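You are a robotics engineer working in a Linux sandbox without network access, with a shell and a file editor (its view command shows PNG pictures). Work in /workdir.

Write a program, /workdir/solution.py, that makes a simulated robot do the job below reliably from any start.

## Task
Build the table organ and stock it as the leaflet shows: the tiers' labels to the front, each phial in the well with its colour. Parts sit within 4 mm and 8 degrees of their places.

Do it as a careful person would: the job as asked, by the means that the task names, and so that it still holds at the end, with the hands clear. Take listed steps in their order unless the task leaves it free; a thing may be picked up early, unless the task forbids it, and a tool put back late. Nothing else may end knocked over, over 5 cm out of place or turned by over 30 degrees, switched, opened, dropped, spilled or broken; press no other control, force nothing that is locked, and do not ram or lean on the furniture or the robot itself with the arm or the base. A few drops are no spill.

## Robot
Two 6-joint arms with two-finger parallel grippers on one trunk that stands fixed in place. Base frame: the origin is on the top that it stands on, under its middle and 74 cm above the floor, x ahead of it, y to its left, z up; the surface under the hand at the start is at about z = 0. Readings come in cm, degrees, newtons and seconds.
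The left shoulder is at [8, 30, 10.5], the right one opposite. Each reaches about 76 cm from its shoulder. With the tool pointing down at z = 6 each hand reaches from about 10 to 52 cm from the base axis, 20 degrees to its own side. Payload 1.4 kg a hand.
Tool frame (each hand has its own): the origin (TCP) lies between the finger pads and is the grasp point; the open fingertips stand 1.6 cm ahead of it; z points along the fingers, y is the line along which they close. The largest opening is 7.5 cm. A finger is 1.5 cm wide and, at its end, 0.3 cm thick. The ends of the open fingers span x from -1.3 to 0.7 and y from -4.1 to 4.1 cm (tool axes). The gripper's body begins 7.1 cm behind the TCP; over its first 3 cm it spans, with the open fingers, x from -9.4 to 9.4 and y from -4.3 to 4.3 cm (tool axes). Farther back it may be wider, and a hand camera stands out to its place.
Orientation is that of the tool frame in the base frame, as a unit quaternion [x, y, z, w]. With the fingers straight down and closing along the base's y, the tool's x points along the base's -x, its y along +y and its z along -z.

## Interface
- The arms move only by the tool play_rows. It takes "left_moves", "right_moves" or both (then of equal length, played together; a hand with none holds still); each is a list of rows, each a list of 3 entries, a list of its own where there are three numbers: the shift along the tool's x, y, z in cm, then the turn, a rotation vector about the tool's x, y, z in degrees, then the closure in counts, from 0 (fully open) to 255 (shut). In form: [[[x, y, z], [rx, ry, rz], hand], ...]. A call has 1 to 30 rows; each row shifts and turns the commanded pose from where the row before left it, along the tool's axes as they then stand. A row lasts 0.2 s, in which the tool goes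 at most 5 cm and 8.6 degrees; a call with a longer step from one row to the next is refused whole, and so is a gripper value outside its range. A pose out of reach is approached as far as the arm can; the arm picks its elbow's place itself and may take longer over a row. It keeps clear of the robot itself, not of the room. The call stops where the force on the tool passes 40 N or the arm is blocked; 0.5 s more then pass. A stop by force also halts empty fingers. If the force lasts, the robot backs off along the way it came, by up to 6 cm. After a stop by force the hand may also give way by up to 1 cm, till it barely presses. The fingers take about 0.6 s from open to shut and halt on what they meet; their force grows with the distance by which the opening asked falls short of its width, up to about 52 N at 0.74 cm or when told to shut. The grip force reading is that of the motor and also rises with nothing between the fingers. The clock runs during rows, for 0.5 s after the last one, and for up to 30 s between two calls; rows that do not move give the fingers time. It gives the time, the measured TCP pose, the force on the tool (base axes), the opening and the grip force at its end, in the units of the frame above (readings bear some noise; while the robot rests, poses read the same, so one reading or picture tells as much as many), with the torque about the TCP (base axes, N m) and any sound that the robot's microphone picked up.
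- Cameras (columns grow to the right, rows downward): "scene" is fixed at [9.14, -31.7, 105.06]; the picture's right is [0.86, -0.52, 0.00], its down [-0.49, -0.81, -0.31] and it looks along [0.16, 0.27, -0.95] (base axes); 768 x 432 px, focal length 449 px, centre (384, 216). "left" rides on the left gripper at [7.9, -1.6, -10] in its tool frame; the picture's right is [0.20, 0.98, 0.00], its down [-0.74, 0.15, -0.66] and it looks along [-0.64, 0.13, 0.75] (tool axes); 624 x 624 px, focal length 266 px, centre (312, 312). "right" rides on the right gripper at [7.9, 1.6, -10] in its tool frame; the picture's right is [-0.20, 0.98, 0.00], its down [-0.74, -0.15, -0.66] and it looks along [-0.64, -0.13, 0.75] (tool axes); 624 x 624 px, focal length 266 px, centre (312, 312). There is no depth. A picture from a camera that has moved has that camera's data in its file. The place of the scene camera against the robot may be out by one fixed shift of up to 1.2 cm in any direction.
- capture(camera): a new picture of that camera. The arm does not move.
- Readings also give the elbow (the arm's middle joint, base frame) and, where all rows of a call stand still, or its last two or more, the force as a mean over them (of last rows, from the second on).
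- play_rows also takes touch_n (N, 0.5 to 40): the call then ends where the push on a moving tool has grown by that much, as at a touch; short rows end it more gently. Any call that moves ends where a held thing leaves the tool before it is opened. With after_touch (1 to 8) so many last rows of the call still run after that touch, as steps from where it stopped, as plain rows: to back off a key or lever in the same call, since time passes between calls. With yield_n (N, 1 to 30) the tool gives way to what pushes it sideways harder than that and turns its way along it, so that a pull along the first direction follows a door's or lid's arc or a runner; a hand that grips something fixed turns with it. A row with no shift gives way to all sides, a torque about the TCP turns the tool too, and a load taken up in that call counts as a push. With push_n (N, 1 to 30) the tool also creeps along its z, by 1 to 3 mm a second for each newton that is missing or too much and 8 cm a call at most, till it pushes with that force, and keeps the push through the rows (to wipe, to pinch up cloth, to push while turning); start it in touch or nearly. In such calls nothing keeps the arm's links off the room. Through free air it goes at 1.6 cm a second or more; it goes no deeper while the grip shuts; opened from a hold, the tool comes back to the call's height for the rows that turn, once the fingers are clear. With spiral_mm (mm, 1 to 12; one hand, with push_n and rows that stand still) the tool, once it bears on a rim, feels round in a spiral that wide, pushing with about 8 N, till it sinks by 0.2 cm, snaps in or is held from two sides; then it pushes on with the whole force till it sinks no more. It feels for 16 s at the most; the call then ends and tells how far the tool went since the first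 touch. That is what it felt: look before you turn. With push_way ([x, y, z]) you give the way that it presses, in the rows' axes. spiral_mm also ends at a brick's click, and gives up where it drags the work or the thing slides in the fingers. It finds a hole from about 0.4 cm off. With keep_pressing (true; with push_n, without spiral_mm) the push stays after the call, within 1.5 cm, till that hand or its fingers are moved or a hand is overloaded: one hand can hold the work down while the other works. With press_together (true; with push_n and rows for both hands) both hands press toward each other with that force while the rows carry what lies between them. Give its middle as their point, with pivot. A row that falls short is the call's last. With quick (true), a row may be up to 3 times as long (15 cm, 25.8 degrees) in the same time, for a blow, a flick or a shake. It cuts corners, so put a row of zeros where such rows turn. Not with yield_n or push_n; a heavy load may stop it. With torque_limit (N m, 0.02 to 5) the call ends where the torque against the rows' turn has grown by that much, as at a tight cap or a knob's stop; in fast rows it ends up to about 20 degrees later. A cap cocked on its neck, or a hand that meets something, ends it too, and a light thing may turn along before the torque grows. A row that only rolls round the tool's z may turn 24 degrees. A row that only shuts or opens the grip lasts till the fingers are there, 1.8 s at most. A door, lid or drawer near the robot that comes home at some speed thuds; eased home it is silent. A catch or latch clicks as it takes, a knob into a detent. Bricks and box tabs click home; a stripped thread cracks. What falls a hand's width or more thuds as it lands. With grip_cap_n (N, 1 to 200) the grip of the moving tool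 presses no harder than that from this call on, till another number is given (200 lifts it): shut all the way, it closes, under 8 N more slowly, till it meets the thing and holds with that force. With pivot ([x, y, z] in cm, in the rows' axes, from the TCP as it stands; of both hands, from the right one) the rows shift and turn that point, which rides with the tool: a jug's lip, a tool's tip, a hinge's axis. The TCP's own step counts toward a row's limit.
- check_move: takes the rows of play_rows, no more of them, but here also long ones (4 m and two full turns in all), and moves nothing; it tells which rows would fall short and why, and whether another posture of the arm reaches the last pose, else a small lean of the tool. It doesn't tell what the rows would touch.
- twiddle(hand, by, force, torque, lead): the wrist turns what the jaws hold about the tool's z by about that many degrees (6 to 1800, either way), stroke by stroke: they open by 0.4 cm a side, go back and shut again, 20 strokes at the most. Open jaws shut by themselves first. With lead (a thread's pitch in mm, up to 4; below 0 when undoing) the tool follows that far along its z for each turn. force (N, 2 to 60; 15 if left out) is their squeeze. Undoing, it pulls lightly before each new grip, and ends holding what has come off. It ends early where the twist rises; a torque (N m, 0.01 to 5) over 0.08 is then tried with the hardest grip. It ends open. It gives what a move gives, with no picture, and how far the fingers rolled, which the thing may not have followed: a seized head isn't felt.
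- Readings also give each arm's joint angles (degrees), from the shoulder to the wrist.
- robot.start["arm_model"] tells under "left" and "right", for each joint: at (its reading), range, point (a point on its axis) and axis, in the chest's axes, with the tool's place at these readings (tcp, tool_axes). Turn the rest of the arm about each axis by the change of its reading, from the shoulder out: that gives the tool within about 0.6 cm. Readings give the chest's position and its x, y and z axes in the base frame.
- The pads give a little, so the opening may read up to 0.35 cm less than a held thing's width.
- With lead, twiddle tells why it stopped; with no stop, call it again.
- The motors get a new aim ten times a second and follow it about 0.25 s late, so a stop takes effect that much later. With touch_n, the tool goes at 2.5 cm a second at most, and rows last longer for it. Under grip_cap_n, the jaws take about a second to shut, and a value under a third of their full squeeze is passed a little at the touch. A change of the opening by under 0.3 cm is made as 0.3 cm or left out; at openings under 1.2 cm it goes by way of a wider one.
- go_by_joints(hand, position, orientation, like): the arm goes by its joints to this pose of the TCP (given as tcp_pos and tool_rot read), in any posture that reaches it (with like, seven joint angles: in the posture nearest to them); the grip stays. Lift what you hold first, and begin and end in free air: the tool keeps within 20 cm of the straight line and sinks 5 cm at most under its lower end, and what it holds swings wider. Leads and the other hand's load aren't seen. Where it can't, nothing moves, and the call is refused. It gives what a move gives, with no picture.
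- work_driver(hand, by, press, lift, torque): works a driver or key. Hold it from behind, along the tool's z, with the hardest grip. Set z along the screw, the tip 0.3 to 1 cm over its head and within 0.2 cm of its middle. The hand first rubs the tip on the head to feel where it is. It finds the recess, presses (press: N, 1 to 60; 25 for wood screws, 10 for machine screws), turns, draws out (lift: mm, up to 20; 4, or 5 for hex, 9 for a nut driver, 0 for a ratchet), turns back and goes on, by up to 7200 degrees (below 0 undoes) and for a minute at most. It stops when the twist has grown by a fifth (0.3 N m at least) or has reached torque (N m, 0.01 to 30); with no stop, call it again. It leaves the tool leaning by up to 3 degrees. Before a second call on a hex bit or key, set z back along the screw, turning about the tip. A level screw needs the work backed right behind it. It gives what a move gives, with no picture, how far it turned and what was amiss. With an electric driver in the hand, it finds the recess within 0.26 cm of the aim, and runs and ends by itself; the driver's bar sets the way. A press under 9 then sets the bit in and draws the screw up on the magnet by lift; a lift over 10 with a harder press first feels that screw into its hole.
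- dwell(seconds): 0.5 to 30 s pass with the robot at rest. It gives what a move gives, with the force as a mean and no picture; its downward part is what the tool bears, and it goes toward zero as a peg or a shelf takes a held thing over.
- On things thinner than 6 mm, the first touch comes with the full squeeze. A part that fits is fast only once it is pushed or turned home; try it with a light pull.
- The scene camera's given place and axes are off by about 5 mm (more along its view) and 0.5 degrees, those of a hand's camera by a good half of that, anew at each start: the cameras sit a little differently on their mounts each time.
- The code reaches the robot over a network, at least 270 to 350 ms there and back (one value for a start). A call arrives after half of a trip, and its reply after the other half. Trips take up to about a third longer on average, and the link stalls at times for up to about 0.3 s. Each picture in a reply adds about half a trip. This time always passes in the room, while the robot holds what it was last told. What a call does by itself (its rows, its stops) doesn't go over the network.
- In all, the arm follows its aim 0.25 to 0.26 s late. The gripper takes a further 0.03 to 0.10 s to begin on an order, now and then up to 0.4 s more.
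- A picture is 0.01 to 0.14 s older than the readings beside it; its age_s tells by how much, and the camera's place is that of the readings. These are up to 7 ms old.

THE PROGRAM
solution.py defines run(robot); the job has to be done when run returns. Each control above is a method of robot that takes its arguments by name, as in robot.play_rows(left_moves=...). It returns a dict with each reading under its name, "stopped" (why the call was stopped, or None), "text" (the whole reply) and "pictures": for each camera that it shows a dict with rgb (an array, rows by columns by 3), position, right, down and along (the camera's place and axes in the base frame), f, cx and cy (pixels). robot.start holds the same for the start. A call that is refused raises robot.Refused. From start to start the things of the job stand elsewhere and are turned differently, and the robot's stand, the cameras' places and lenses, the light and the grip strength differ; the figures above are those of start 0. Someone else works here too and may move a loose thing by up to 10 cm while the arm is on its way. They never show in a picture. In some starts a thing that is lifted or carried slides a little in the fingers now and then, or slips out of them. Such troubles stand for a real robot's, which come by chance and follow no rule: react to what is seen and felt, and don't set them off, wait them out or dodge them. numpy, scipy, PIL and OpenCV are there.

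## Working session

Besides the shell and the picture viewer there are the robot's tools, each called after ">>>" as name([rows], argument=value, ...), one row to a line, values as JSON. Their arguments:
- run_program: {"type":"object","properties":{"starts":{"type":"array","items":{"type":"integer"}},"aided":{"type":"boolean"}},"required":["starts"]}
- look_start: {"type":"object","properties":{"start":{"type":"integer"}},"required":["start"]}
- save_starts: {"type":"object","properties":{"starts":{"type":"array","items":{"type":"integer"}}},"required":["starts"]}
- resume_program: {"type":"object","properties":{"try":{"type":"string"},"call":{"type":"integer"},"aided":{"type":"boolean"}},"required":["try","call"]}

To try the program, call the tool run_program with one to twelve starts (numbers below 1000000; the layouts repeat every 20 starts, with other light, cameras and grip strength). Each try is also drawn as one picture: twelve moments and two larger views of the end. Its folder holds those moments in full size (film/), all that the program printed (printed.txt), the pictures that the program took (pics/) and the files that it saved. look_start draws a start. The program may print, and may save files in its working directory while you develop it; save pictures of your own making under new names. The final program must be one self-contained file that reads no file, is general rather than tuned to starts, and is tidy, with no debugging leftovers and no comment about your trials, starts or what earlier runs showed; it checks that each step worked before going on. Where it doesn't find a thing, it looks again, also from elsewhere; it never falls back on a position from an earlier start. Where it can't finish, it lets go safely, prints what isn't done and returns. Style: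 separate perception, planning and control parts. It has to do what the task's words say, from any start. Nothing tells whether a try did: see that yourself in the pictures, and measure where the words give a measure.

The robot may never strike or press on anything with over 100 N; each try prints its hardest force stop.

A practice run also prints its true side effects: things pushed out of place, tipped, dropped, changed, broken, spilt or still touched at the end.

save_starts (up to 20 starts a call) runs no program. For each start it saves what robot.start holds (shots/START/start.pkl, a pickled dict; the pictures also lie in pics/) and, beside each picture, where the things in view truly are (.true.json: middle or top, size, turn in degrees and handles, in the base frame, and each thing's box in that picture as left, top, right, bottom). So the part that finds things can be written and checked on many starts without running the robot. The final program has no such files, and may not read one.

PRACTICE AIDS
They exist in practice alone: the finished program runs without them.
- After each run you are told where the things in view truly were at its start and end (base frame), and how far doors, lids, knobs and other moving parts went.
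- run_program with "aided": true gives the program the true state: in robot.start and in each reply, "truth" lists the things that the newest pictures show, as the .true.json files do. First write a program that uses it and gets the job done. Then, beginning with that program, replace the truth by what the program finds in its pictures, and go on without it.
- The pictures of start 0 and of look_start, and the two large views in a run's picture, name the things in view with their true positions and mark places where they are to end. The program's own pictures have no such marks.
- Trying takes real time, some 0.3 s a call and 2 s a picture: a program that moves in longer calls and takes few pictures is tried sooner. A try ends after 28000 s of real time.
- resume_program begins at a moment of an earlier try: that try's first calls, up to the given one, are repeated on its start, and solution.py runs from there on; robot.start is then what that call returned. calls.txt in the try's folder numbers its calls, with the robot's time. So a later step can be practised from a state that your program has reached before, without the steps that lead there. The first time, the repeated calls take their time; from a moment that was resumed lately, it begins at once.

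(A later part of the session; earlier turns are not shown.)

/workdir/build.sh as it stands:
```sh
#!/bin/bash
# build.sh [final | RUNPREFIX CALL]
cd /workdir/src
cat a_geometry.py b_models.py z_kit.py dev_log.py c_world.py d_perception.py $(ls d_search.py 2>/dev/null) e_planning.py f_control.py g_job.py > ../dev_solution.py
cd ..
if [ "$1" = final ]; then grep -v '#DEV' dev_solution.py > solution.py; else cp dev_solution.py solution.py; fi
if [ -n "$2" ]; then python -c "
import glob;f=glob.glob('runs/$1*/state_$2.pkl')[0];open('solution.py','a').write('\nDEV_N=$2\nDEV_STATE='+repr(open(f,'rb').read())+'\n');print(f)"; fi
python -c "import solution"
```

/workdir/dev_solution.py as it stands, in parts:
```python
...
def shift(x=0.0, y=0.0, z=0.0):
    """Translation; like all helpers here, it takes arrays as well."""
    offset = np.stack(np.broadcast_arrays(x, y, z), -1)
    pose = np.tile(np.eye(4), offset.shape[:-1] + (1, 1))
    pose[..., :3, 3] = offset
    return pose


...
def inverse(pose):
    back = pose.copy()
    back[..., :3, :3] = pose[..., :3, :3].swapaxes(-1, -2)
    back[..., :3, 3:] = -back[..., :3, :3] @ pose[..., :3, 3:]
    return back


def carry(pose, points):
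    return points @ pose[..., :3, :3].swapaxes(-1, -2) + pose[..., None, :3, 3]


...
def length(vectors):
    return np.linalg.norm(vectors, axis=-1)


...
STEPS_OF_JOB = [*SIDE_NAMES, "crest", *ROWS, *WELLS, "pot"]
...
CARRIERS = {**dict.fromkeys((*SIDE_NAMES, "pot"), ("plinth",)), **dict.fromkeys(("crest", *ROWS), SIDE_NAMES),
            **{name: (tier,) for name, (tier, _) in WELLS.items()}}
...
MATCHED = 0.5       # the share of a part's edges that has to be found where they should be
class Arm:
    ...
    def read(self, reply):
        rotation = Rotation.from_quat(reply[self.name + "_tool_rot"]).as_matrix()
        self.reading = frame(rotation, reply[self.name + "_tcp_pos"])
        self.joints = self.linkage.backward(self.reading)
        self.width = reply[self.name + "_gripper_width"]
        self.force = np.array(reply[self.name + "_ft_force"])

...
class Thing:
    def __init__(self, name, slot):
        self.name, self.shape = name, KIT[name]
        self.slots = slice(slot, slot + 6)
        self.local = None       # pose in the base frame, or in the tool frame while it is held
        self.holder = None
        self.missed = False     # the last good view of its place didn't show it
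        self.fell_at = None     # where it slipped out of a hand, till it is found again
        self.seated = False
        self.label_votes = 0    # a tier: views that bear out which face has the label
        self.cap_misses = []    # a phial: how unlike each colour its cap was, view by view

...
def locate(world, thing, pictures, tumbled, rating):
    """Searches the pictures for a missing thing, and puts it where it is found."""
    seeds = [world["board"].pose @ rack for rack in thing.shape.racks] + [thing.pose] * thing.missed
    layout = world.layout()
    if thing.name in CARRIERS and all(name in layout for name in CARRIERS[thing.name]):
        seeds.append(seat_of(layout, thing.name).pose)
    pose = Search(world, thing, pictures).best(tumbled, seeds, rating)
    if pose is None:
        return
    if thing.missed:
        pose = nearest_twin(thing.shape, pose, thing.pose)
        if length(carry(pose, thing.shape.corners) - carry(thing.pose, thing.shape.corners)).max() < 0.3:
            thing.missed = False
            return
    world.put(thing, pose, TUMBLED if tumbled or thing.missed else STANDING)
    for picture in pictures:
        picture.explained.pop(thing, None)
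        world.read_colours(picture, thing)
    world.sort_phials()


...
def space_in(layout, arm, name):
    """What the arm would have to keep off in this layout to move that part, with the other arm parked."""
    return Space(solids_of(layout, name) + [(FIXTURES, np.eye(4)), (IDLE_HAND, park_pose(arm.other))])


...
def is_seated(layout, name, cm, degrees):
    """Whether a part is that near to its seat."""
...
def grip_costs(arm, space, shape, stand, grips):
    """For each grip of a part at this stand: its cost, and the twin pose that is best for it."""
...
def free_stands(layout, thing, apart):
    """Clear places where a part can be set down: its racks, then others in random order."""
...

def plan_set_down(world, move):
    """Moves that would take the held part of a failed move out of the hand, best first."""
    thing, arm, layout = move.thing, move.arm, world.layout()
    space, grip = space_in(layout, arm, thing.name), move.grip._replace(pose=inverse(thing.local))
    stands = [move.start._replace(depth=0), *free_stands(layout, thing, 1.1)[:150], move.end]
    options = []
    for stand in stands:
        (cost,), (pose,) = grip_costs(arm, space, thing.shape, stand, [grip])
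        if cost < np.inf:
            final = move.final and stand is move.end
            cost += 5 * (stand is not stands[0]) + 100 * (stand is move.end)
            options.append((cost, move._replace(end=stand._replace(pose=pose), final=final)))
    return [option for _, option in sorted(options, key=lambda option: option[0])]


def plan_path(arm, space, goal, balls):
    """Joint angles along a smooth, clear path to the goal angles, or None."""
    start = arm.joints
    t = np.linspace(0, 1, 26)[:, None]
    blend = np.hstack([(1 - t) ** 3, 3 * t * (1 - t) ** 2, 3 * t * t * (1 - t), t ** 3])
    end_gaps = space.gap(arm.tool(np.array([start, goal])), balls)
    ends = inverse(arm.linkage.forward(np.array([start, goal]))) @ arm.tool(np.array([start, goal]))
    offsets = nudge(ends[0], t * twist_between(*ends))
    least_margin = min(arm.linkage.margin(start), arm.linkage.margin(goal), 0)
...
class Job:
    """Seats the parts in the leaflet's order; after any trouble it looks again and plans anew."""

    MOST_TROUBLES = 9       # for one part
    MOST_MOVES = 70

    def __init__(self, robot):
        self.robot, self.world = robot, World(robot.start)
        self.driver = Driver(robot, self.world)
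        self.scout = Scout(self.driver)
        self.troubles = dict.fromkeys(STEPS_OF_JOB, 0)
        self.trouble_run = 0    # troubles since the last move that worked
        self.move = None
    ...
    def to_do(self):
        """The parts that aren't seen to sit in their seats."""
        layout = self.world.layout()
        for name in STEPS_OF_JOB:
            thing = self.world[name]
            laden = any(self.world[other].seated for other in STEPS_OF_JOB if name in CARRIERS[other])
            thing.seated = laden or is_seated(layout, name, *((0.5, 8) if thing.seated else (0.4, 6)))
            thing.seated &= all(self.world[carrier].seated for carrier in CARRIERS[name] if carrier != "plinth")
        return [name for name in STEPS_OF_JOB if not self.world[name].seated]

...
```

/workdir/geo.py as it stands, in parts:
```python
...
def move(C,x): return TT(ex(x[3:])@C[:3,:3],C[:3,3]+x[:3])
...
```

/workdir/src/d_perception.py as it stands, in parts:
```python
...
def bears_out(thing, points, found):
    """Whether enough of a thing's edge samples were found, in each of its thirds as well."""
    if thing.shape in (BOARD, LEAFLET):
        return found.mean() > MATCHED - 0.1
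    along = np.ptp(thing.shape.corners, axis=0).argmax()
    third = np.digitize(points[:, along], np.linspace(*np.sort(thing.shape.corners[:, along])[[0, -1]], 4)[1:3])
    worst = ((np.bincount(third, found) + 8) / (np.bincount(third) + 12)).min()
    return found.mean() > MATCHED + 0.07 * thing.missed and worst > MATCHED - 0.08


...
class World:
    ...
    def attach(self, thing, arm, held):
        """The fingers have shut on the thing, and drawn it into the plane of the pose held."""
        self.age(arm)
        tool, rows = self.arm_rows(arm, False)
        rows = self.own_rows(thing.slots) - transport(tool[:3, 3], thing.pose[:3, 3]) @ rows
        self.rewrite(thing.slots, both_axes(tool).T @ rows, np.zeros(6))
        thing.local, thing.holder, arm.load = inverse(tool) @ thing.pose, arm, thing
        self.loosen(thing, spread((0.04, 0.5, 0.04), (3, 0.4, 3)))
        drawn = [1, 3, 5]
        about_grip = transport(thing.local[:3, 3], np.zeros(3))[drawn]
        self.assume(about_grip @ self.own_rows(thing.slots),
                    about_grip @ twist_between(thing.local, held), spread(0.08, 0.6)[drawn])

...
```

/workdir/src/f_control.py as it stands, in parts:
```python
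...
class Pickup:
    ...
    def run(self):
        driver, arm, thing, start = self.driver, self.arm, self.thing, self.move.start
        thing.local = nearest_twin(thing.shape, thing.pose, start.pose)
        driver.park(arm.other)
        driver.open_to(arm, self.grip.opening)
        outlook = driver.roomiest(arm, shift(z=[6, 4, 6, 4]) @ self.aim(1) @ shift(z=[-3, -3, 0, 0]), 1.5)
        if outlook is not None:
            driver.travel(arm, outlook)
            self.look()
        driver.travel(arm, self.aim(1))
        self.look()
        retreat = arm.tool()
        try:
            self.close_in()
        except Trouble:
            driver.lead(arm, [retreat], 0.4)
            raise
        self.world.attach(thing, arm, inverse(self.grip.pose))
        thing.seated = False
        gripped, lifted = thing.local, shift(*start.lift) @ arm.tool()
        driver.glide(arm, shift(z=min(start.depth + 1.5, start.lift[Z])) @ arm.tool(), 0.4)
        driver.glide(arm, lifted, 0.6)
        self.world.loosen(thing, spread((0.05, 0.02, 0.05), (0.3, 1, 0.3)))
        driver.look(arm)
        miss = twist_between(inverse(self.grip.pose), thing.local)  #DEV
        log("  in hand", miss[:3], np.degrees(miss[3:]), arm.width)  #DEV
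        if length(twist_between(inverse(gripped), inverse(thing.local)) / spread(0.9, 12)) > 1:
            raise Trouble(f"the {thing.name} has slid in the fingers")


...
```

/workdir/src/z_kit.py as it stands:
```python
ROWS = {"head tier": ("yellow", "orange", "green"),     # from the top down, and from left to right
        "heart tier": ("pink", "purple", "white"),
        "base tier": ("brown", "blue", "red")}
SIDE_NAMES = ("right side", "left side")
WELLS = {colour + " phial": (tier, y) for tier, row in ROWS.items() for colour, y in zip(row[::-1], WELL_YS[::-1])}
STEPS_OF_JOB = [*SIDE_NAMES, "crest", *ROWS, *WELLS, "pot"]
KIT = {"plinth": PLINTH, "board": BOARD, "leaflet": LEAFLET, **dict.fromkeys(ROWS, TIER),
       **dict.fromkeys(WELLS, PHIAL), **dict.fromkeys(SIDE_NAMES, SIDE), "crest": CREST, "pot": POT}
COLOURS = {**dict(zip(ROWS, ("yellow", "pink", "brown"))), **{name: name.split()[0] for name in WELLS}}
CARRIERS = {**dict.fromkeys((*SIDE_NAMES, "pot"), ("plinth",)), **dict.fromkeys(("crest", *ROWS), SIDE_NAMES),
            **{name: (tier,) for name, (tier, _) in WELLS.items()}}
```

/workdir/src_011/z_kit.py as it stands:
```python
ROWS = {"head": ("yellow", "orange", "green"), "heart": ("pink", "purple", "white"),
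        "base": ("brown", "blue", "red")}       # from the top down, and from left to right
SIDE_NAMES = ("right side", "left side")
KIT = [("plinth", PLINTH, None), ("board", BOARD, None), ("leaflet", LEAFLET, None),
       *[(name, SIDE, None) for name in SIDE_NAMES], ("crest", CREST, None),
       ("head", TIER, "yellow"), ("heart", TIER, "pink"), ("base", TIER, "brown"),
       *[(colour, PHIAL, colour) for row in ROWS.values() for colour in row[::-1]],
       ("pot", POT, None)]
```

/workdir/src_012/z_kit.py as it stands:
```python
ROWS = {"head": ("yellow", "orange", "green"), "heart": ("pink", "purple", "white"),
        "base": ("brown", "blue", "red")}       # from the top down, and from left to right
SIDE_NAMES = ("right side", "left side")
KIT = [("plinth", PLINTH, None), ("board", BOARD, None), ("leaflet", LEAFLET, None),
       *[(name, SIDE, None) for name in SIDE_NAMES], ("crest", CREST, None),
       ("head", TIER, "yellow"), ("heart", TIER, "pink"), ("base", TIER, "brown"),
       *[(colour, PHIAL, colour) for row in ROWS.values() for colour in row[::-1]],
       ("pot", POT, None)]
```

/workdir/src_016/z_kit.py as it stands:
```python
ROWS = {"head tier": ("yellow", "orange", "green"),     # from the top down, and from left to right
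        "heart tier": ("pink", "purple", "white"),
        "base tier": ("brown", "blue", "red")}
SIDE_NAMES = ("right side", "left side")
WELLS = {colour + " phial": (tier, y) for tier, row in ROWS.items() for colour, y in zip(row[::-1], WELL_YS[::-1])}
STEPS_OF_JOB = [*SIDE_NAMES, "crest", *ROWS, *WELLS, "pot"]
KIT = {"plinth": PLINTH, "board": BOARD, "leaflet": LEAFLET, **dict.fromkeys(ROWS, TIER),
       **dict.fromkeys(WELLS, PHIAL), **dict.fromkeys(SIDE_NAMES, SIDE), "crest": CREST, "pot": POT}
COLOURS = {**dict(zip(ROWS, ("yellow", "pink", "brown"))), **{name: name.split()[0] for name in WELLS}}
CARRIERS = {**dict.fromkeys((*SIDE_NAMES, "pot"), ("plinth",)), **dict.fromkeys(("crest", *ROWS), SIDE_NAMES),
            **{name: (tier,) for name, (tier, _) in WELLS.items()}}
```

```bash
cd /workdir; cat > ed.py <<'E'
def sub(p,a,b,n=1):
    s=open(p).read();assert s.count(a)>=1,(p,a);open(p,'w').write(s.replace(a,b) if n==0 else s.replace(a,b,n))
def between(p,a,b,new):
    s=open(p).read();i=s.index(a);j=s.index(b,i);open(p,'w').write(s[:i]+new+s[j:])
A,M,K,W,P,S,L,C,J=('src/'+n+'.py' for n in 'a_geometry b_models z_kit c_world d_perception d_search e_planning f_control g_job'.split())
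E
python - <<'E'
from ed import *
between(L,"def plan_set_down(world, move):","def plan_path(",
'''def plan_set_down(world, move):
    """Moves that would take the held part of a failed move out of the hand, best first.

    If it can't be set down level as it is held now, the hand goes where it would have gone with a true grip.
    """
    thing, arm, shape, layout = move.thing, move.arm, move.thing.shape, world.layout()
    space = space_in(layout, arm, thing.name)
    stands = [move.start._replace(depth=0), *free_stands(layout, thing, 1.1)[:150]]
    options = []
    for grip, extra in ((move.grip._replace(pose=inverse(thing.local)), 0), (move.grip, 50)):
        for stand in stands + [move.end] * (not extra):
            (cost,), (pose,) = grip_costs(arm, space, shape, stand, [grip])
            if cost < np.inf:
                held = pose @ grip.pose @ thing.local
                too_low = carry(pose, shape.corners)[:, Z].min() - carry(held, shape.corners)[:, Z].min()
                end = stand._replace(pose=shift(z=max(too_low, 0)) @ held)
                cost += extra + 5 * (stand is not stands[0]) + 30 * (stand is move.end)
                options.append((cost, move._replace(end=end, final=move.final and stand is move.end)))
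    return [option for _, option in sorted(options, key=lambda option: option[0])]


''')
sub(W,"        self.fell_at = None     #","        self.false_alarms = 0   # how often it was missed, and then found in its old place\n        self.fell_at = None     #")
sub(P,'''    return found.mean() > MATCHED + 0.07 * thing.missed and worst > MATCHED - 0.08
''','''    needed = MATCHED - 0.05 * min(thing.false_alarms, 3)
    return found.mean() > needed + 0.07 * thing.missed and worst > needed - 0.08
''')
sub(S,'''        if length(carry(pose, thing.shape.corners) - carry(thing.pose, thing.shape.corners)).max() < 0.3:
            thing.missed = False
''','''        moved = length(carry(pose, thing.shape.corners) - carry(thing.pose, thing.shape.corners)).max()
        thing.false_alarms = (thing.false_alarms + 1) * (moved < 0.6)
        if moved < 0.3:
            thing.missed = False
''')
sub(P,"        thing.local, thing.holder, arm.load = inverse(tool) @ thing.pose, arm, thing\n","        thing.local, thing.holder, arm.load = inverse(tool) @ thing.pose, arm, thing\n        thing.seated, thing.false_alarms = False, 0\n")
sub(C,"        thing.seated = False\n        gripped","        gripped")
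sub(J,'''            laden = any(self.world[other].seated for other in STEPS_OF_JOB if name in CARRIERS[other])
''','''            laden = thing.seated and any(is_seated(layout, other, 3, 25) for other in CARRIERS if name in CARRIERS[other])
''')
sub(J,"MOST_TROUBLES = 9 ","MOST_TROUBLES = 12")
sub(J,"MOST_MOVES = 70","MOST_MOVES = 90")
E
./build.sh; sed -n 1,200p mock.py
```

```text
# mock.py [drop=p] starts... : kinematic mock, belief = truth
import pickle,json,sys,time,os
src=open('dev_solution.py').read();os.makedirs('/tmp/mk',exist_ok=True)
exec(src)
OPT=dict(a.split('=') for a in sys.argv[1:] if '=' in a);DROP=float(OPT.get('drop',0));VERB=int(OPT.get('v',0))
OUT=[]
def log(*a):
    s=' '.join(map(str,a))
    if VERB>1 or s.split()[0] in('MOVE','TROUBLE','SET','MISSING','DROP','HIT'): OUT.append(s)
record=record_look=dev_save=lambda *a:0
def truth(s):
    T={}
    for c in ['scene','left','right']:
        for t in json.load(open(f'/workdir/shots/{s}/pics/000_{c}.true.json'))['things']: T[(t['name'],tuple(t['centre']))]=t
    o={}
    for t in sorted(T.values(),key=lambda t:t['centre'][1]):
        k=[k for k in('plinth','side','crest','tier','phial','pot') if k in t['name']]
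        if not k: continue
        k=k[0];n=t['name'].split()[0]+' '+k if k in('tier','phial') else k
        if k=='side': n='left side' if 'right side' in o else 'right side'
        o[n]=shift(*t['centre'][:2],0 if t['tilt']>60 else t['foot_top_z'][0])@turn(Z,t['yaw']+90)@KIT[n].rests[1 if t['tilt']>60 else 0]
        if t['tilt']>60: o[n]=shift(*(np.array(t['centre'])-carry(o[n],KIT[n].middle[None])[0])*[1,1,0])@o[n]
    P=shift(*(o['right side'][:3,3]-[1,14.5,0]))
    o['plinth']=o['board']=P;o['leaflet']=shift(P[0,3]+18.5,P[1,3]-1)@LEAFLET.rests[0]
    nominal={**{n:P@shift(x,y) for n,x,y in(('head tier',1,-20.5),('heart tier',1,-28.3),('base tier',1,-36.1))}}
    for n in KIT:
        if n not in o:
            sp=Space(solids_of(o));c=[P@shift(x,y) for x in(-8.5,-2.3,3.9) for y in(25,31,37)];o[n]=max(c,key=lambda T:sp.gap(shift(z=2)@T,np.zeros((1,4))));print('not in truth',n,o[n][:3,3])
    return o
class Pic: pass
class Robot:
    class Refused(Exception): pass
    def __init__(s,n):
        s.start=pickle.load(open(f'/workdir/shots/{n}/start.pkl','rb'));s.state={k:v for k,v in s.start.items() if k!='pictures'};s.t=0;s.n=0;s.mingap=9
    def play_rows(s,left_moves=None,right_moves=None,**o):
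        name='left' if left_moves else 'right';rows=left_moves or right_moves;w=JOB.world;arm=w.arms[name=='right'];s.n+=1
        T=arm.reading.copy();Ts=[]
        assert 1<=len(rows)<=30
        for d,r,g in rows:
            if length(np.array(d))>5 or length(np.array(r))>8.6: raise s.Refused(f'step {d} {r}')
            T=T@nudge(np.eye(4),np.r_[d,np.radians(r)]);Ts.append(T)
        s.t+=0.2*len(rows)+.9;DEV['t']=s.t;st=s.state
        J=arm.linkage.backward(np.array(Ts));tools=arm.tool(J)
        if arm.linkage.margin(J).min()<-5: log('HIT range',arm.linkage.margin(J).min())
        st[name+'_tcp_pos']=T[:3,3];st[name+'_tool_rot']=Rotation.from_matrix(T[:3,:3]).as_quat()
        st[name+'_gripper_width']=7.5*(1-g/255) if g<255 else (JOB.move.grip.width if arm.load or 'grip_cap_n' in o else 0)
        lay=w.layout();tg=JOB.move.thing.name if JOB.move else None
        gap=arm_gap(arm,Space(solids_of(lay,tg)+[(FIXTURES,np.eye(4)),(IDLE_HAND,arm.other.tool())]),J,tools,hand_balls(st[name+'_gripper_width'],arm.sign)).min()
        s.mingap=min(s.mingap,gap)
        if gap<.1:
            gs={n:arm_gap(arm,Space([x]),J,tools,hand_balls(st[name+'_gripper_width'],arm.sign)).min() for n,x in [*((n,(KIT[n],p)) for n,p in lay.items() if n!=tg),('fix',(FIXTURES,np.eye(4))),('other',(IDLE_HAND,arm.other.tool()))]}
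            log('HIT hand',name,round(gap,2),min(gs,key=gs.get),len(rows),tools[-1][:3,3])
        if arm.load and len(rows)>8 and 'touch_n' not in o and RANDOM.random()<DROP:
            th=arm.load;st[name+'_gripper_width']=0;c=carry(tools[RANDOM.integers(len(tools))]@th.local,th.shape.middle[None])[0]
            for k in range(3000):
                rest=th.shape.rests[RANDOM.integers(len(th.shape.rests))];p=turn(Z,RANDOM.uniform(0,360))@rest
                p=shift(*(c+RANDOM.normal(size=3)*(2+k/100)-carry(p,th.shape.middle[None])[0])[:2],RANDOM.choice([0,1.2,2.79]))@p
                sp=Space(solids_of(lay));g0=sp.gap(p,th.shape.hull)
                if -.05<g0<.1 and sp.gap(shift(z=.6)@p,th.shape.hull)>.4 and sp.gap(p@shift(*th.shape.middle)@np.linalg.inv(p)@np.eye(4)*0+shift(*carry(p,th.shape.middle[None])[0][:2],carry(p,th.shape.corners)[:,2].min()),np.zeros((1,4)))<.05: break
            TRUTH[th.name]=p;log('DROP',th.name,carry(p,th.shape.middle[None])[0],p[2,:3])
        return dict(st,t=s.t,stopped=None)
def look(self,arm):
    p=View(arm);w=self.world
    if w['plinth'].local is None:
        for n in('plinth','board'): w.put(w[n],TRUTH[n],STANDING)
    p.matched={t:.7 for t in w.known()};p.over_board=inverse(w['board'].pose)@p.camera;self.last_picture=p;self.robot.n+=1
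    for t in w.known():
        if t.shape is TIER and t.label_votes==0 and RANDOM.random()<.5: t.label_votes=1
    return p
Driver.look=look
def locate(w,t,pics,tumbled,rating):
    w.put(t,TRUTH[t.name],STANDING)
    if t.shape is PHIAL: t.cap_misses=[[float(n!=t.name) for n in WELLS]]
World.sight_fingers=lambda *a:0
_init=Job.__init__
def init(s,r):
    global JOB;JOB=s;_init(s,r)
Job.__init__=init
for s in [int(a) for a in sys.argv[1:] if '=' not in a]:
    TRUTH=truth(s);OUT.clear();t0=time.time();r=Robot(s);RANDOM=np.random.default_rng(s+int(OPT.get('seed',0)))
    print('==',s,end=' ');run(r)
    print(f'  cpu {time.time()-t0:.0f}s sim {r.t:.0f}s calls {r.n} gap {r.mingap:.2f}')
    for l in OUT:
        if VERB or not(l.startswith('MOVE') and 'final' in l): print('   ',l)
    sys.stdout.flush()
```

```bash
cd /workdir; export OMP_NUM_THREADS=1; python - <<'E'
from ed import *
between(J,"            laden = thing.seated and any(","            thing.seated &= all(",
'''            laden = any(is_seated(layout, other, 3, 25) for other in CARRIERS if name in CARRIERS[other])
            thing.seated = is_seated(layout, name, *((1.2, 12) if laden else (0.5, 8) if thing.seated else (0.4, 6)))
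''')
E
./build.sh; (timeout 550 python mock.py 0 5 > /tmp/m1.txt 2>&1 &) ; timeout 550 python mock.py drop=0.1 seed=1 v=1 2 > /tmp/m2.txt 2>&1; sleep 20; cat /tmp/m1.txt; cut -c1-150 /tmp/m2.txt | tail -50
```

```text
== 0 The organ is built and stocked.
  cpu 6s sim 642s calls 443 gap 0.47
== 5 The organ is built and stocked.
  cpu 7s sim 669s calls 463 gap 0.23
    MOVE heart tier right 4.55 [ 23.19 -61.94   0.  ] tilt 10 t=190
== 2 Stopped: there is no way to move the head tier
Not done: head tier, heart tier, base tier, green phial, orange phial, yellow phial, white phial, purple phial, pink phial, red phial, blue phial, bro
  cpu 5s sim 189s calls 126 gap 0.44
    MOVE right side right 0.94 final tilt 45 t=33
    MOVE left side right 0.94 final tilt 35 t=68
    MOVE crest right 0.72 final tilt 45 t=103
    MOVE head tier right 0.8 final tilt 15 t=150
    DROP head tier [ 40.93 -32.97   3.5 ] [-1.  0.  0.]
    TROUBLE the head tier slipped out of the hand
    MISSING ['head tier']
    MISSING ['head tier']
    TROUBLE there is no way to move the head tier
    TROUBLE there is no way to move the head tier
    TROUBLE there is no way to move the head tier
    TROUBLE there is no way to move the head tier
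    TROUBLE there is no way to move the head tier
    TROUBLE there is no way to move the head tier
    TROUBLE there is no way to move the head tier
    TROUBLE there is no way to move the head tier
    TROUBLE there is no way to move the head tier
    TROUBLE there is no way to move the head tier
    TROUBLE there is no way to move the head tier
    TROUBLE there is no way to move the head tier
```

```bash
cd /workdir; ./build.sh; rm -rf src_021; cp -r src src_021
```

```text
(no output)
```

>>> run_program(starts=[22,45,62,68,71,74,77,79])

```text
start 22: the program ran to its end; ended at 967 s after 546 calls; force stops 0; side effects: none; picture: runs/021_start22/film.png
truly, at the start (base frame, cm): stepped organ side middle [34.5, 0.5, 8.7], turned -90.0 degrees; stepped organ side middle [34.5, 5.0, 8.7], turned -90.0 degrees; organ crest board middle [48.5, -28.4, 2.2], turned -90.0 degrees; base note tier middle [34.5, -42.3, 2.1], turned -180.0 degrees; brown capped phial middle [31.2, 17.0, 4.2], turned -90.0 degrees; blue capped phial middle [37.4, 23.0, 4.2], turned -90.0 degrees; red capped phial middle [25.0, 11.0, 4.2], turned -90.0 degrees; heart note tier middle [34.5, -50.1, 2.1], turned -180.0 degrees; pink capped phial middle [38.6, 9.3, 4.2], turned -58.0 degrees; purple capped phial middle [25.0, 23.0, 4.2], turned -90.0 degrees; white capped phial middle [31.2, 11.0, 4.2], turned -90.0 degrees; head note tier middle [34.5, -34.5, 2.1], turned -180.0 degrees; yellow capped phial middle [37.4, 18.2, 4.2], turned -134.0 degrees; orange capped phial middle [25.0, 17.0, 4.2], turned -90.0 degrees; green capped phial middle [31.2, 23.0, 4.2], turned -90.0 degrees; china blotter pot middle [44.9, 11.4, 4.3], turned -60.0 degrees
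truly, at the end (base frame, cm): stepped organ side middle [35.6, -22.8, 10.3], turned -90.0 degrees; stepped organ side middle [35.5, -5.2, 10.3], turned -90.0 degrees; organ crest board middle [42.9, -14.0, 17.5], turned -90.0 degrees; base note tier middle [29.4, -14.0, 6.1], turned -90.0 degrees; brown capped phial middle [29.4, -9.1, 8.7], turned -82.0 degrees; blue capped phial middle [29.5, -14.0, 8.7], turned -93.0 degrees; red capped phial middle [29.5, -19.0, 8.7], turned -140.0 degrees; heart note tier middle [34.4, -14.0, 8.7], turned -90.0 degrees; pink capped phial middle [34.3, -9.1, 11.3], turned -41.0 degrees; purple capped phial middle [34.5, -14.0, 11.3], turned -145.0 degrees; white capped phial middle [34.5, -19.0, 11.3], turned -144.0 degrees; head note tier middle [39.4, -14.0, 11.3], turned -90.0 degrees; yellow capped phial middle [39.4, -9.1, 13.9], turned 154.0 degrees; orange capped phial middle [39.5, -14.1, 13.9], turned -146.0 degrees; green capped phial middle [39.5, -19.1, 13.9], turned -61.0 degrees; china blotter pot middle [24.3, -14.1, 5.9], turned -46.0 degrees
The organ is built and stocked.

start 45: the program ran to its end; ended at 947 s after 560 calls; force stops 0; side effects: none; picture: runs/021_start45/film.png
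truly, at the start (base frame, cm): stepped organ side middle [29.5, 0.5, 8.7], turned -90.0 degrees; stepped organ side middle [29.5, 5.0, 8.7], turned -90.0 degrees; organ crest board middle [29.5, -28.5, 3.4], turned 0.0 degrees; base note tier middle [29.5, -42.3, 2.1], turned -180.0 degrees; brown capped phial middle [26.2, 17.0, 4.2], turned -90.0 degrees; blue capped phial middle [32.4, 23.0, 4.2], turned -90.0 degrees; red capped phial middle [20.0, 11.0, 4.2], turned -90.0 degrees; heart note tier middle [33.8, -50.3, 2.1], turned 13.0 degrees; pink capped phial middle [32.4, 11.0, 4.2], turned -90.0 degrees; purple capped phial middle [20.0, 23.0, 4.2], turned -90.0 degrees; head note tier middle [29.5, -34.5, 2.1], turned -180.0 degrees; yellow capped phial middle [32.4, 17.0, 4.2], turned -90.0 degrees; orange capped phial middle [20.0, 17.0, 4.2], turned -90.0 degrees; green capped phial middle [27.5, 22.7, 4.2], turned 147.0 degrees; china blotter pot middle [42.4, 19.2, 4.3], turned 52.0 degrees; table organ leaflet middle [55.7, -16.1, 13.3], turned -88.0 degrees
truly, at the end (base frame, cm): stepped organ side middle [30.5, -22.8, 10.3], turned -90.0 degrees; stepped organ side middle [30.5, -5.2, 10.3], turned -90.0 degrees; organ crest board middle [37.9, -13.9, 17.5], turned 90.0 degrees; base note tier middle [24.4, -14.1, 6.1], turned -90.0 degrees; brown capped phial middle [24.4, -9.1, 8.7], turned -90.0 degrees; blue capped phial middle [24.5, -14.2, 8.7], turned -94.0 degrees; red capped phial middle [24.5, -19.1, 8.7], turned -139.0 degrees; heart note tier middle [29.4, -14.1, 8.7], turned -90.0 degrees; pink capped phial middle [29.4, -9.1, 11.3], turned -77.0 degrees; purple capped phial middle [29.4, -14.0, 11.3], turned -165.0 degrees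; white capped phial middle [29.5, -19.1, 11.3], turned -151.0 degrees; head note tier middle [34.4, -14.0, 11.3], turned -90.0 degrees; yellow capped phial middle [34.4, -8.9, 13.9], turned -163.0 degrees; orange capped phial middle [34.4, -14.0, 13.9], turned -157.0 degrees; green capped phial middle [34.5, -18.9, 13.9], turned 119.0 degrees; china blotter pot middle [19.2, -14.0, 5.9], turned 54.0 degrees
The organ is built and stocked.

start 62: the program ran to its end; ended at 971 s after 567 calls; force stops 0; side effects: none; picture: runs/021_start62/film.png
truly, at the start (base frame, cm): stepped organ side middle [34.5, 0.5, 8.7], turned -90.0 degrees; stepped organ side middle [34.5, 5.0, 8.7], turned -90.0 degrees; organ crest board middle [48.5, -28.4, 2.2], turned -90.0 degrees; base note tier middle [34.5, -42.3, 2.1], turned -180.0 degrees; brown capped phial middle [31.2, 17.0, 4.2], turned -90.0 degrees; blue capped phial middle [37.4, 23.0, 4.2], turned -90.0 degrees; red capped phial middle [25.0, 11.0, 4.2], turned -90.0 degrees; heart note tier middle [34.5, -50.1, 2.1], turned -180.0 degrees; pink capped phial middle [38.6, 9.3, 4.2], turned -58.0 degrees; purple capped phial middle [25.0, 23.0, 4.2], turned -90.0 degrees; white capped phial middle [31.2, 11.0, 4.2], turned -90.0 degrees; head note tier middle [34.5, -34.5, 2.1], turned -180.0 degrees; yellow capped phial middle [37.4, 18.2, 4.2], turned -134.0 degrees; orange capped phial middle [25.0, 17.0, 4.2], turned -90.0 degrees; green capped phial middle [31.2, 23.0, 4.2], turned -90.0 degrees; china blotter pot middle [44.9, 11.4, 4.3], turned -60.0 degrees
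truly, at the end (base frame, cm): stepped organ side middle [35.6, -22.8, 10.3], turned -90.0 degrees; stepped organ side middle [35.6, -5.2, 10.3], turned -90.0 degrees; organ crest board middle [43.1, -13.9, 17.5], turned -90.0 degrees; base note tier middle [29.5, -14.0, 6.1], turned -90.0 degrees; brown capped phial middle [29.5, -9.1, 8.7], turned -81.0 degrees; blue capped phial middle [29.5, -13.9, 8.7], turned -92.0 degrees; red capped phial middle [29.5, -19.0, 8.7], turned -134.0 degrees; heart note tier middle [34.5, -14.0, 8.7], turned -90.0 degrees; pink capped phial middle [34.5, -9.0, 11.3], turned -41.0 degrees; purple capped phial middle [34.6, -13.9, 11.3], turned -145.0 degrees; white capped phial middle [34.5, -19.0, 11.3], turned -151.0 degrees; head note tier middle [39.5, -14.0, 11.3], turned -90.0 degrees; yellow capped phial middle [39.5, -9.1, 13.9], turned 153.0 degrees; orange capped phial middle [39.5, -14.1, 13.9], turned -159.0 degrees; green capped phial middle [39.5, -19.0, 13.9], turned -133.0 degrees; china blotter pot middle [24.3, -14.1, 5.9], turned -40.0 degrees
The organ is built and stocked.

start 68: the program ran to its end; ended at 986 s after 564 calls; force stops 0; side effects: none; picture: runs/021_start68/film.png
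truly, at the start (base frame, cm): stepped organ side middle [34.5, 5.5, 8.7], turned -90.0 degrees; stepped organ side middle [34.5, 10.0, 8.7], turned -90.0 degrees; organ crest board middle [34.5, -23.5, 3.4], turned 0.0 degrees; base note tier middle [34.5, -37.3, 2.1], turned -180.0 degrees; brown capped phial middle [31.2, 22.0, 4.2], turned -90.0 degrees; blue capped phial middle [37.1, 29.2, 4.2], turned 96.0 degrees; red capped phial middle [25.0, 16.0, 4.2], turned -90.0 degrees; heart note tier middle [38.1, -47.8, 2.1], turned 6.0 degrees; pink capped phial middle [37.4, 16.0, 4.2], turned -90.0 degrees; purple capped phial middle [25.0, 28.0, 4.2], turned -90.0 degrees; white capped phial middle [31.2, 16.0, 4.2], turned -90.0 degrees; head note tier middle [34.5, -29.5, 2.1], turned -180.0 degrees; yellow capped phial middle [37.4, 22.0, 4.2], turned -90.0 degrees; orange capped phial middle [25.0, 22.0, 4.2], turned -90.0 degrees; green capped phial middle [31.2, 28.0, 4.2], turned -90.0 degrees; china blotter pot middle [53.3, 19.3, 1.4], turned -91.0 degrees
truly, at the end (base frame, cm): stepped organ side middle [35.5, -17.8, 10.3], turned -90.0 degrees; stepped organ side middle [35.5, -0.2, 10.3], turned -90.0 degrees; organ crest board middle [43.0, -8.8, 17.5], turned 90.0 degrees; base note tier middle [29.4, -9.0, 6.1], turned -90.0 degrees; brown capped phial middle [29.4, -4.1, 8.7], turned -92.0 degrees; blue capped phial middle [29.5, -9.0, 8.7], turned 79.0 degrees; red capped phial middle [29.5, -14.0, 8.7], turned -138.0 degrees; heart note tier middle [34.3, -9.1, 8.7], turned -90.0 degrees; pink capped phial middle [34.3, -4.1, 11.3], turned -86.0 degrees; purple capped phial middle [34.4, -9.1, 11.3], turned -129.0 degrees; white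 capped phial middle [34.4, -14.1, 11.3], turned -107.0 degrees; head note tier middle [39.4, -9.1, 11.3], turned -90.0 degrees; yellow capped phial middle [39.3, -4.1, 13.9], turned -93.0 degrees; orange capped phial middle [39.4, -9.1, 13.9], turned -155.0 degrees; green capped phial middle [39.4, -14.1, 13.9], turned -142.0 degrees; china blotter pot middle [24.2, -9.0, 5.9], turned -113.0 degrees
The organ is built and stocked.

start 71: the program did not end by itself; ended at 25 s after 12 calls; force stops 0; side effects: none; picture: runs/021_start71/film.png
truly, at the start (base frame, cm): stepped organ side middle [34.5, 5.5, 8.7], turned -90.0 degrees; stepped organ side middle [34.5, 10.0, 8.7], turned -90.0 degrees; organ crest board middle [47.3, -3.8, 3.4], turned 89.0 degrees; base note tier middle [34.5, -37.3, 2.1], turned -180.0 degrees; brown capped phial middle [30.9, 20.9, 4.2], turned -10.0 degrees; blue capped phial middle [37.4, 28.0, 4.2], turned -90.0 degrees; red capped phial middle [25.0, 16.0, 4.2], turned -90.0 degrees; heart note tier middle [38.8, -47.9, 2.1], turned 179.0 degrees; pink capped phial middle [37.4, 16.0, 4.2], turned -90.0 degrees; purple capped phial middle [25.0, 28.0, 4.2], turned -90.0 degrees; white capped phial middle [32.3, 14.8, 4.2], turned -67.0 degrees; head note tier middle [34.5, -29.5, 2.1], turned -180.0 degrees; yellow capped phial middle [37.4, 22.0, 4.2], turned -90.0 degrees; orange capped phial middle [23.8, 22.7, 4.2], turned -169.0 degrees; green capped phial middle [31.2, 28.0, 4.2], turned -90.0 degrees; china blotter pot middle [53.4, 16.5, 1.4], turned -89.0 degrees
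truly, at the end (base frame, cm): stepped organ side middle [34.5, 5.5, 8.7], turned -90.0 degrees; stepped organ side middle [34.5, 10.0, 8.7], turned -90.0 degrees; organ crest board middle [47.3, -3.8, 3.4], turned 89.0 degrees; base note tier middle [34.5, -37.3, 2.1], turned -180.0 degrees; brown capped phial middle [30.9, 20.9, 4.2], turned -10.0 degrees; blue capped phial middle [37.4, 28.0, 4.2], turned -90.0 degrees; red capped phial middle [25.0, 16.0, 4.2], turned -90.0 degrees; heart note tier middle [38.8, -47.9, 2.1], turned 179.0 degrees; pink capped phial middle [37.4, 16.0, 4.2], turned -90.0 degrees; purple capped phial middle [25.0, 28.0, 4.2], turned -90.0 degrees; white capped phial middle [32.3, 14.8, 4.2], turned -67.0 degrees; head note tier middle [34.5, -29.5, 2.1], turned -180.0 degrees; yellow capped phial middle [37.4, 22.0, 4.2], turned -90.0 degrees; orange capped phial middle [23.8, 22.7, 4.2], turned -169.0 degrees; green capped phial middle [31.2, 28.0, 4.2], turned -90.0 degrees; china blotter pot middle [53.4, 16.5, 1.4], turned -89.0 degrees

start 74: the program ran to its end; ended at 1019 s after 572 calls; force stops 0; side effects: none; picture: runs/021_start74/film.png
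truly, at the start (base frame, cm): stepped organ side middle [34.5, 0.5, 8.7], turned -90.0 degrees; stepped organ side middle [34.5, 5.0, 8.7], turned -90.0 degrees; organ crest board middle [34.5, -28.5, 3.4], turned 0.0 degrees; base note tier middle [34.5, -42.3, 2.1], turned -180.0 degrees; brown capped phial middle [31.2, 17.0, 4.2], turned -90.0 degrees; blue capped phial middle [37.4, 23.0, 4.2], turned -90.0 degrees; heart note tier middle [39.3, -51.6, 2.1], turned 13.0 degrees; pink capped phial middle [37.4, 11.0, 4.2], turned -90.0 degrees; purple capped phial middle [24.6, 21.1, 4.2], turned -7.0 degrees; white capped phial middle [31.2, 11.0, 4.2], turned -90.0 degrees; head note tier middle [34.5, -34.5, 2.1], turned -180.0 degrees; yellow capped phial middle [37.4, 17.0, 4.2], turned -90.0 degrees; green capped phial middle [31.2, 23.0, 4.2], turned -90.0 degrees; china blotter pot middle [47.1, 17.8, 4.3], turned 158.0 degrees; table organ plinth middle [33.5, -14.0, 2.6], turned -90.0 degrees; organ parts board middle [34.5, -14.0, 1.2], turned -90.0 degrees
truly, at the end (base frame, cm): stepped organ side middle [35.5, -22.8, 10.3], turned -90.0 degrees; stepped organ side middle [35.5, -5.2, 10.3], turned -90.0 degrees; organ crest board middle [42.9, -14.1, 17.5], turned 90.0 degrees; base note tier middle [29.4, -14.1, 6.1], turned -90.0 degrees; brown capped phial middle [29.5, -9.1, 8.7], turned -85.0 degrees; blue capped phial middle [29.5, -14.2, 8.7], turned -99.0 degrees; red capped phial middle [29.5, -19.2, 8.7], turned -140.0 degrees; heart note tier middle [34.4, -14.0, 8.7], turned -90.0 degrees; pink capped phial middle [34.4, -9.1, 11.3], turned -75.0 degrees; purple capped phial middle [34.5, -14.1, 11.3], turned -75.0 degrees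; white capped phial middle [34.4, -19.0, 11.3], turned -148.0 degrees; head note tier middle [39.4, -14.1, 11.3], turned -90.0 degrees; yellow capped phial middle [39.4, -9.1, 13.9], turned -105.0 degrees; orange capped phial middle [39.4, -14.2, 13.9], turned -166.0 degrees; green capped phial middle [39.4, -19.1, 13.9], turned -78.0 degrees; china blotter pot middle [24.3, -14.1, 5.9], turned 168.0 degrees
The organ is built and stocked.

start 77: the program ran to its end; ended at 969 s after 560 calls; force stops 0; side effects: none; picture: runs/021_start77/film.png
truly, at the start (base frame, cm): stepped organ side middle [34.5, 15.5, 8.7], turned -90.0 degrees; stepped organ side middle [34.5, 20.0, 8.7], turned -90.0 degrees; organ crest board middle [34.5, -13.5, 3.4], turned 0.0 degrees; base note tier middle [34.5, -27.3, 2.1], turned -180.0 degrees; brown capped phial middle [31.2, 32.0, 4.2], turned -90.0 degrees; blue capped phial middle [38.8, 40.0, 4.2], turned -98.0 degrees; red capped phial middle [25.0, 26.0, 4.2], turned -90.0 degrees; heart note tier middle [34.5, -35.1, 2.1], turned -180.0 degrees; pink capped phial middle [39.4, 25.4, 4.2], turned 42.0 degrees; purple capped phial middle [25.0, 38.0, 4.2], turned -90.0 degrees; white capped phial middle [31.2, 26.0, 4.2], turned -90.0 degrees; head note tier middle [34.5, -19.5, 2.1], turned -180.0 degrees; yellow capped phial middle [37.4, 32.0, 4.2], turned -90.0 degrees; orange capped phial middle [26.6, 32.1, 4.2], turned 127.0 degrees; green capped phial middle [31.2, 38.0, 4.2], turned -90.0 degrees; china blotter pot middle [42.0, 35.0, 4.3], turned -134.0 degrees
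truly, at the end (base frame, cm): stepped organ side middle [35.5, -7.9, 10.3], turned -90.0 degrees; stepped organ side middle [35.5, 9.7, 10.3], turned -90.0 degrees; organ crest board middle [42.9, 1.0, 17.5], turned 90.0 degrees; base note tier middle [29.4, 0.9, 6.1], turned -90.0 degrees; brown capped phial middle [29.5, 5.9, 8.7], turned -120.0 degrees; blue capped phial middle [29.5, 0.8, 8.7], turned -137.0 degrees; red capped phial middle [29.5, -4.2, 8.7], turned -127.0 degrees; heart note tier middle [34.3, 0.9, 8.7], turned -90.0 degrees; pink capped phial middle [34.3, 5.8, 11.3], turned 19.0 degrees; purple capped phial middle [34.4, 0.8, 11.3], turned -161.0 degrees; white capped phial middle [34.3, -4.1, 11.3], turned -110.0 degrees; head note tier middle [39.4, 1.0, 11.3], turned -90.0 degrees; yellow capped phial middle [39.4, 6.0, 13.9], turned -93.0 degrees; orange capped phial middle [39.5, 1.0, 13.9], turned 82.0 degrees; green capped phial middle [39.5, -4.0, 13.9], turned -115.0 degrees; china blotter pot middle [24.3, 1.0, 5.9], turned -140.0 degrees
The organ is built and stocked.

start 79: the program ran to its end; ended at 1029 s after 571 calls; force stops 0; side effects: none; picture: runs/021_start79/film.png
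truly, at the start (base frame, cm): stepped organ side middle [29.5, 0.5, 8.7], turned -90.0 degrees; stepped organ side middle [29.5, 5.0, 8.7], turned -90.0 degrees; organ crest board middle [29.5, -28.5, 3.4], turned 0.0 degrees; base note tier middle [29.5, -42.3, 2.1], turned -180.0 degrees; brown capped phial middle [26.2, 17.0, 4.2], turned -90.0 degrees; blue capped phial middle [32.4, 23.0, 4.2], turned -90.0 degrees; red capped phial middle [20.0, 11.0, 4.2], turned -90.0 degrees; heart note tier middle [29.5, -50.1, 2.1], turned -180.0 degrees; pink capped phial middle [32.4, 11.0, 4.2], turned -90.0 degrees; white capped phial middle [27.5, 10.2, 4.2], turned 24.0 degrees; head note tier middle [29.5, -34.5, 2.1], turned -180.0 degrees; yellow capped phial middle [30.7, 16.7, 4.2], turned -98.0 degrees; orange capped phial middle [20.0, 17.0, 4.2], turned -90.0 degrees; china blotter pot middle [47.3, 19.1, 1.4], turned -92.0 degrees; table organ plinth middle [28.5, -14.0, 2.6], turned -90.0 degrees; organ parts board middle [29.5, -14.0, 1.2], turned -90.0 degrees
truly, at the end (base frame, cm): stepped organ side middle [30.5, -22.8, 10.3], turned -90.0 degrees; stepped organ side middle [30.5, -5.2, 10.3], turned -90.0 degrees; organ crest board middle [38.0, -14.0, 17.5], turned 90.0 degrees; base note tier middle [24.4, -14.0, 6.1], turned -90.0 degrees; brown capped phial middle [24.5, -9.0, 8.7], turned -89.0 degrees; blue capped phial middle [24.4, -14.0, 8.7], turned -100.0 degrees; red capped phial middle [24.4, -19.0, 8.7], turned -137.0 degrees; heart note tier middle [29.4, -14.0, 8.7], turned -90.0 degrees; pink capped phial middle [29.3, -9.0, 11.3], turned -73.0 degrees; purple capped phial middle [29.5, -14.0, 11.3], turned -170.0 degrees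; white capped phial middle [29.4, -19.0, 11.3], turned 2.0 degrees; head note tier middle [34.4, -13.9, 11.3], turned -90.0 degrees; yellow capped phial middle [34.5, -8.9, 13.9], turned -105.0 degrees; orange capped phial middle [34.5, -13.8, 13.9], turned -164.0 degrees; green capped phial middle [34.5, -18.9, 13.9], turned 135.0 degrees; china blotter pot middle [19.3, -14.0, 5.9], turned -153.0 degrees
The organ is built and stocked.
```

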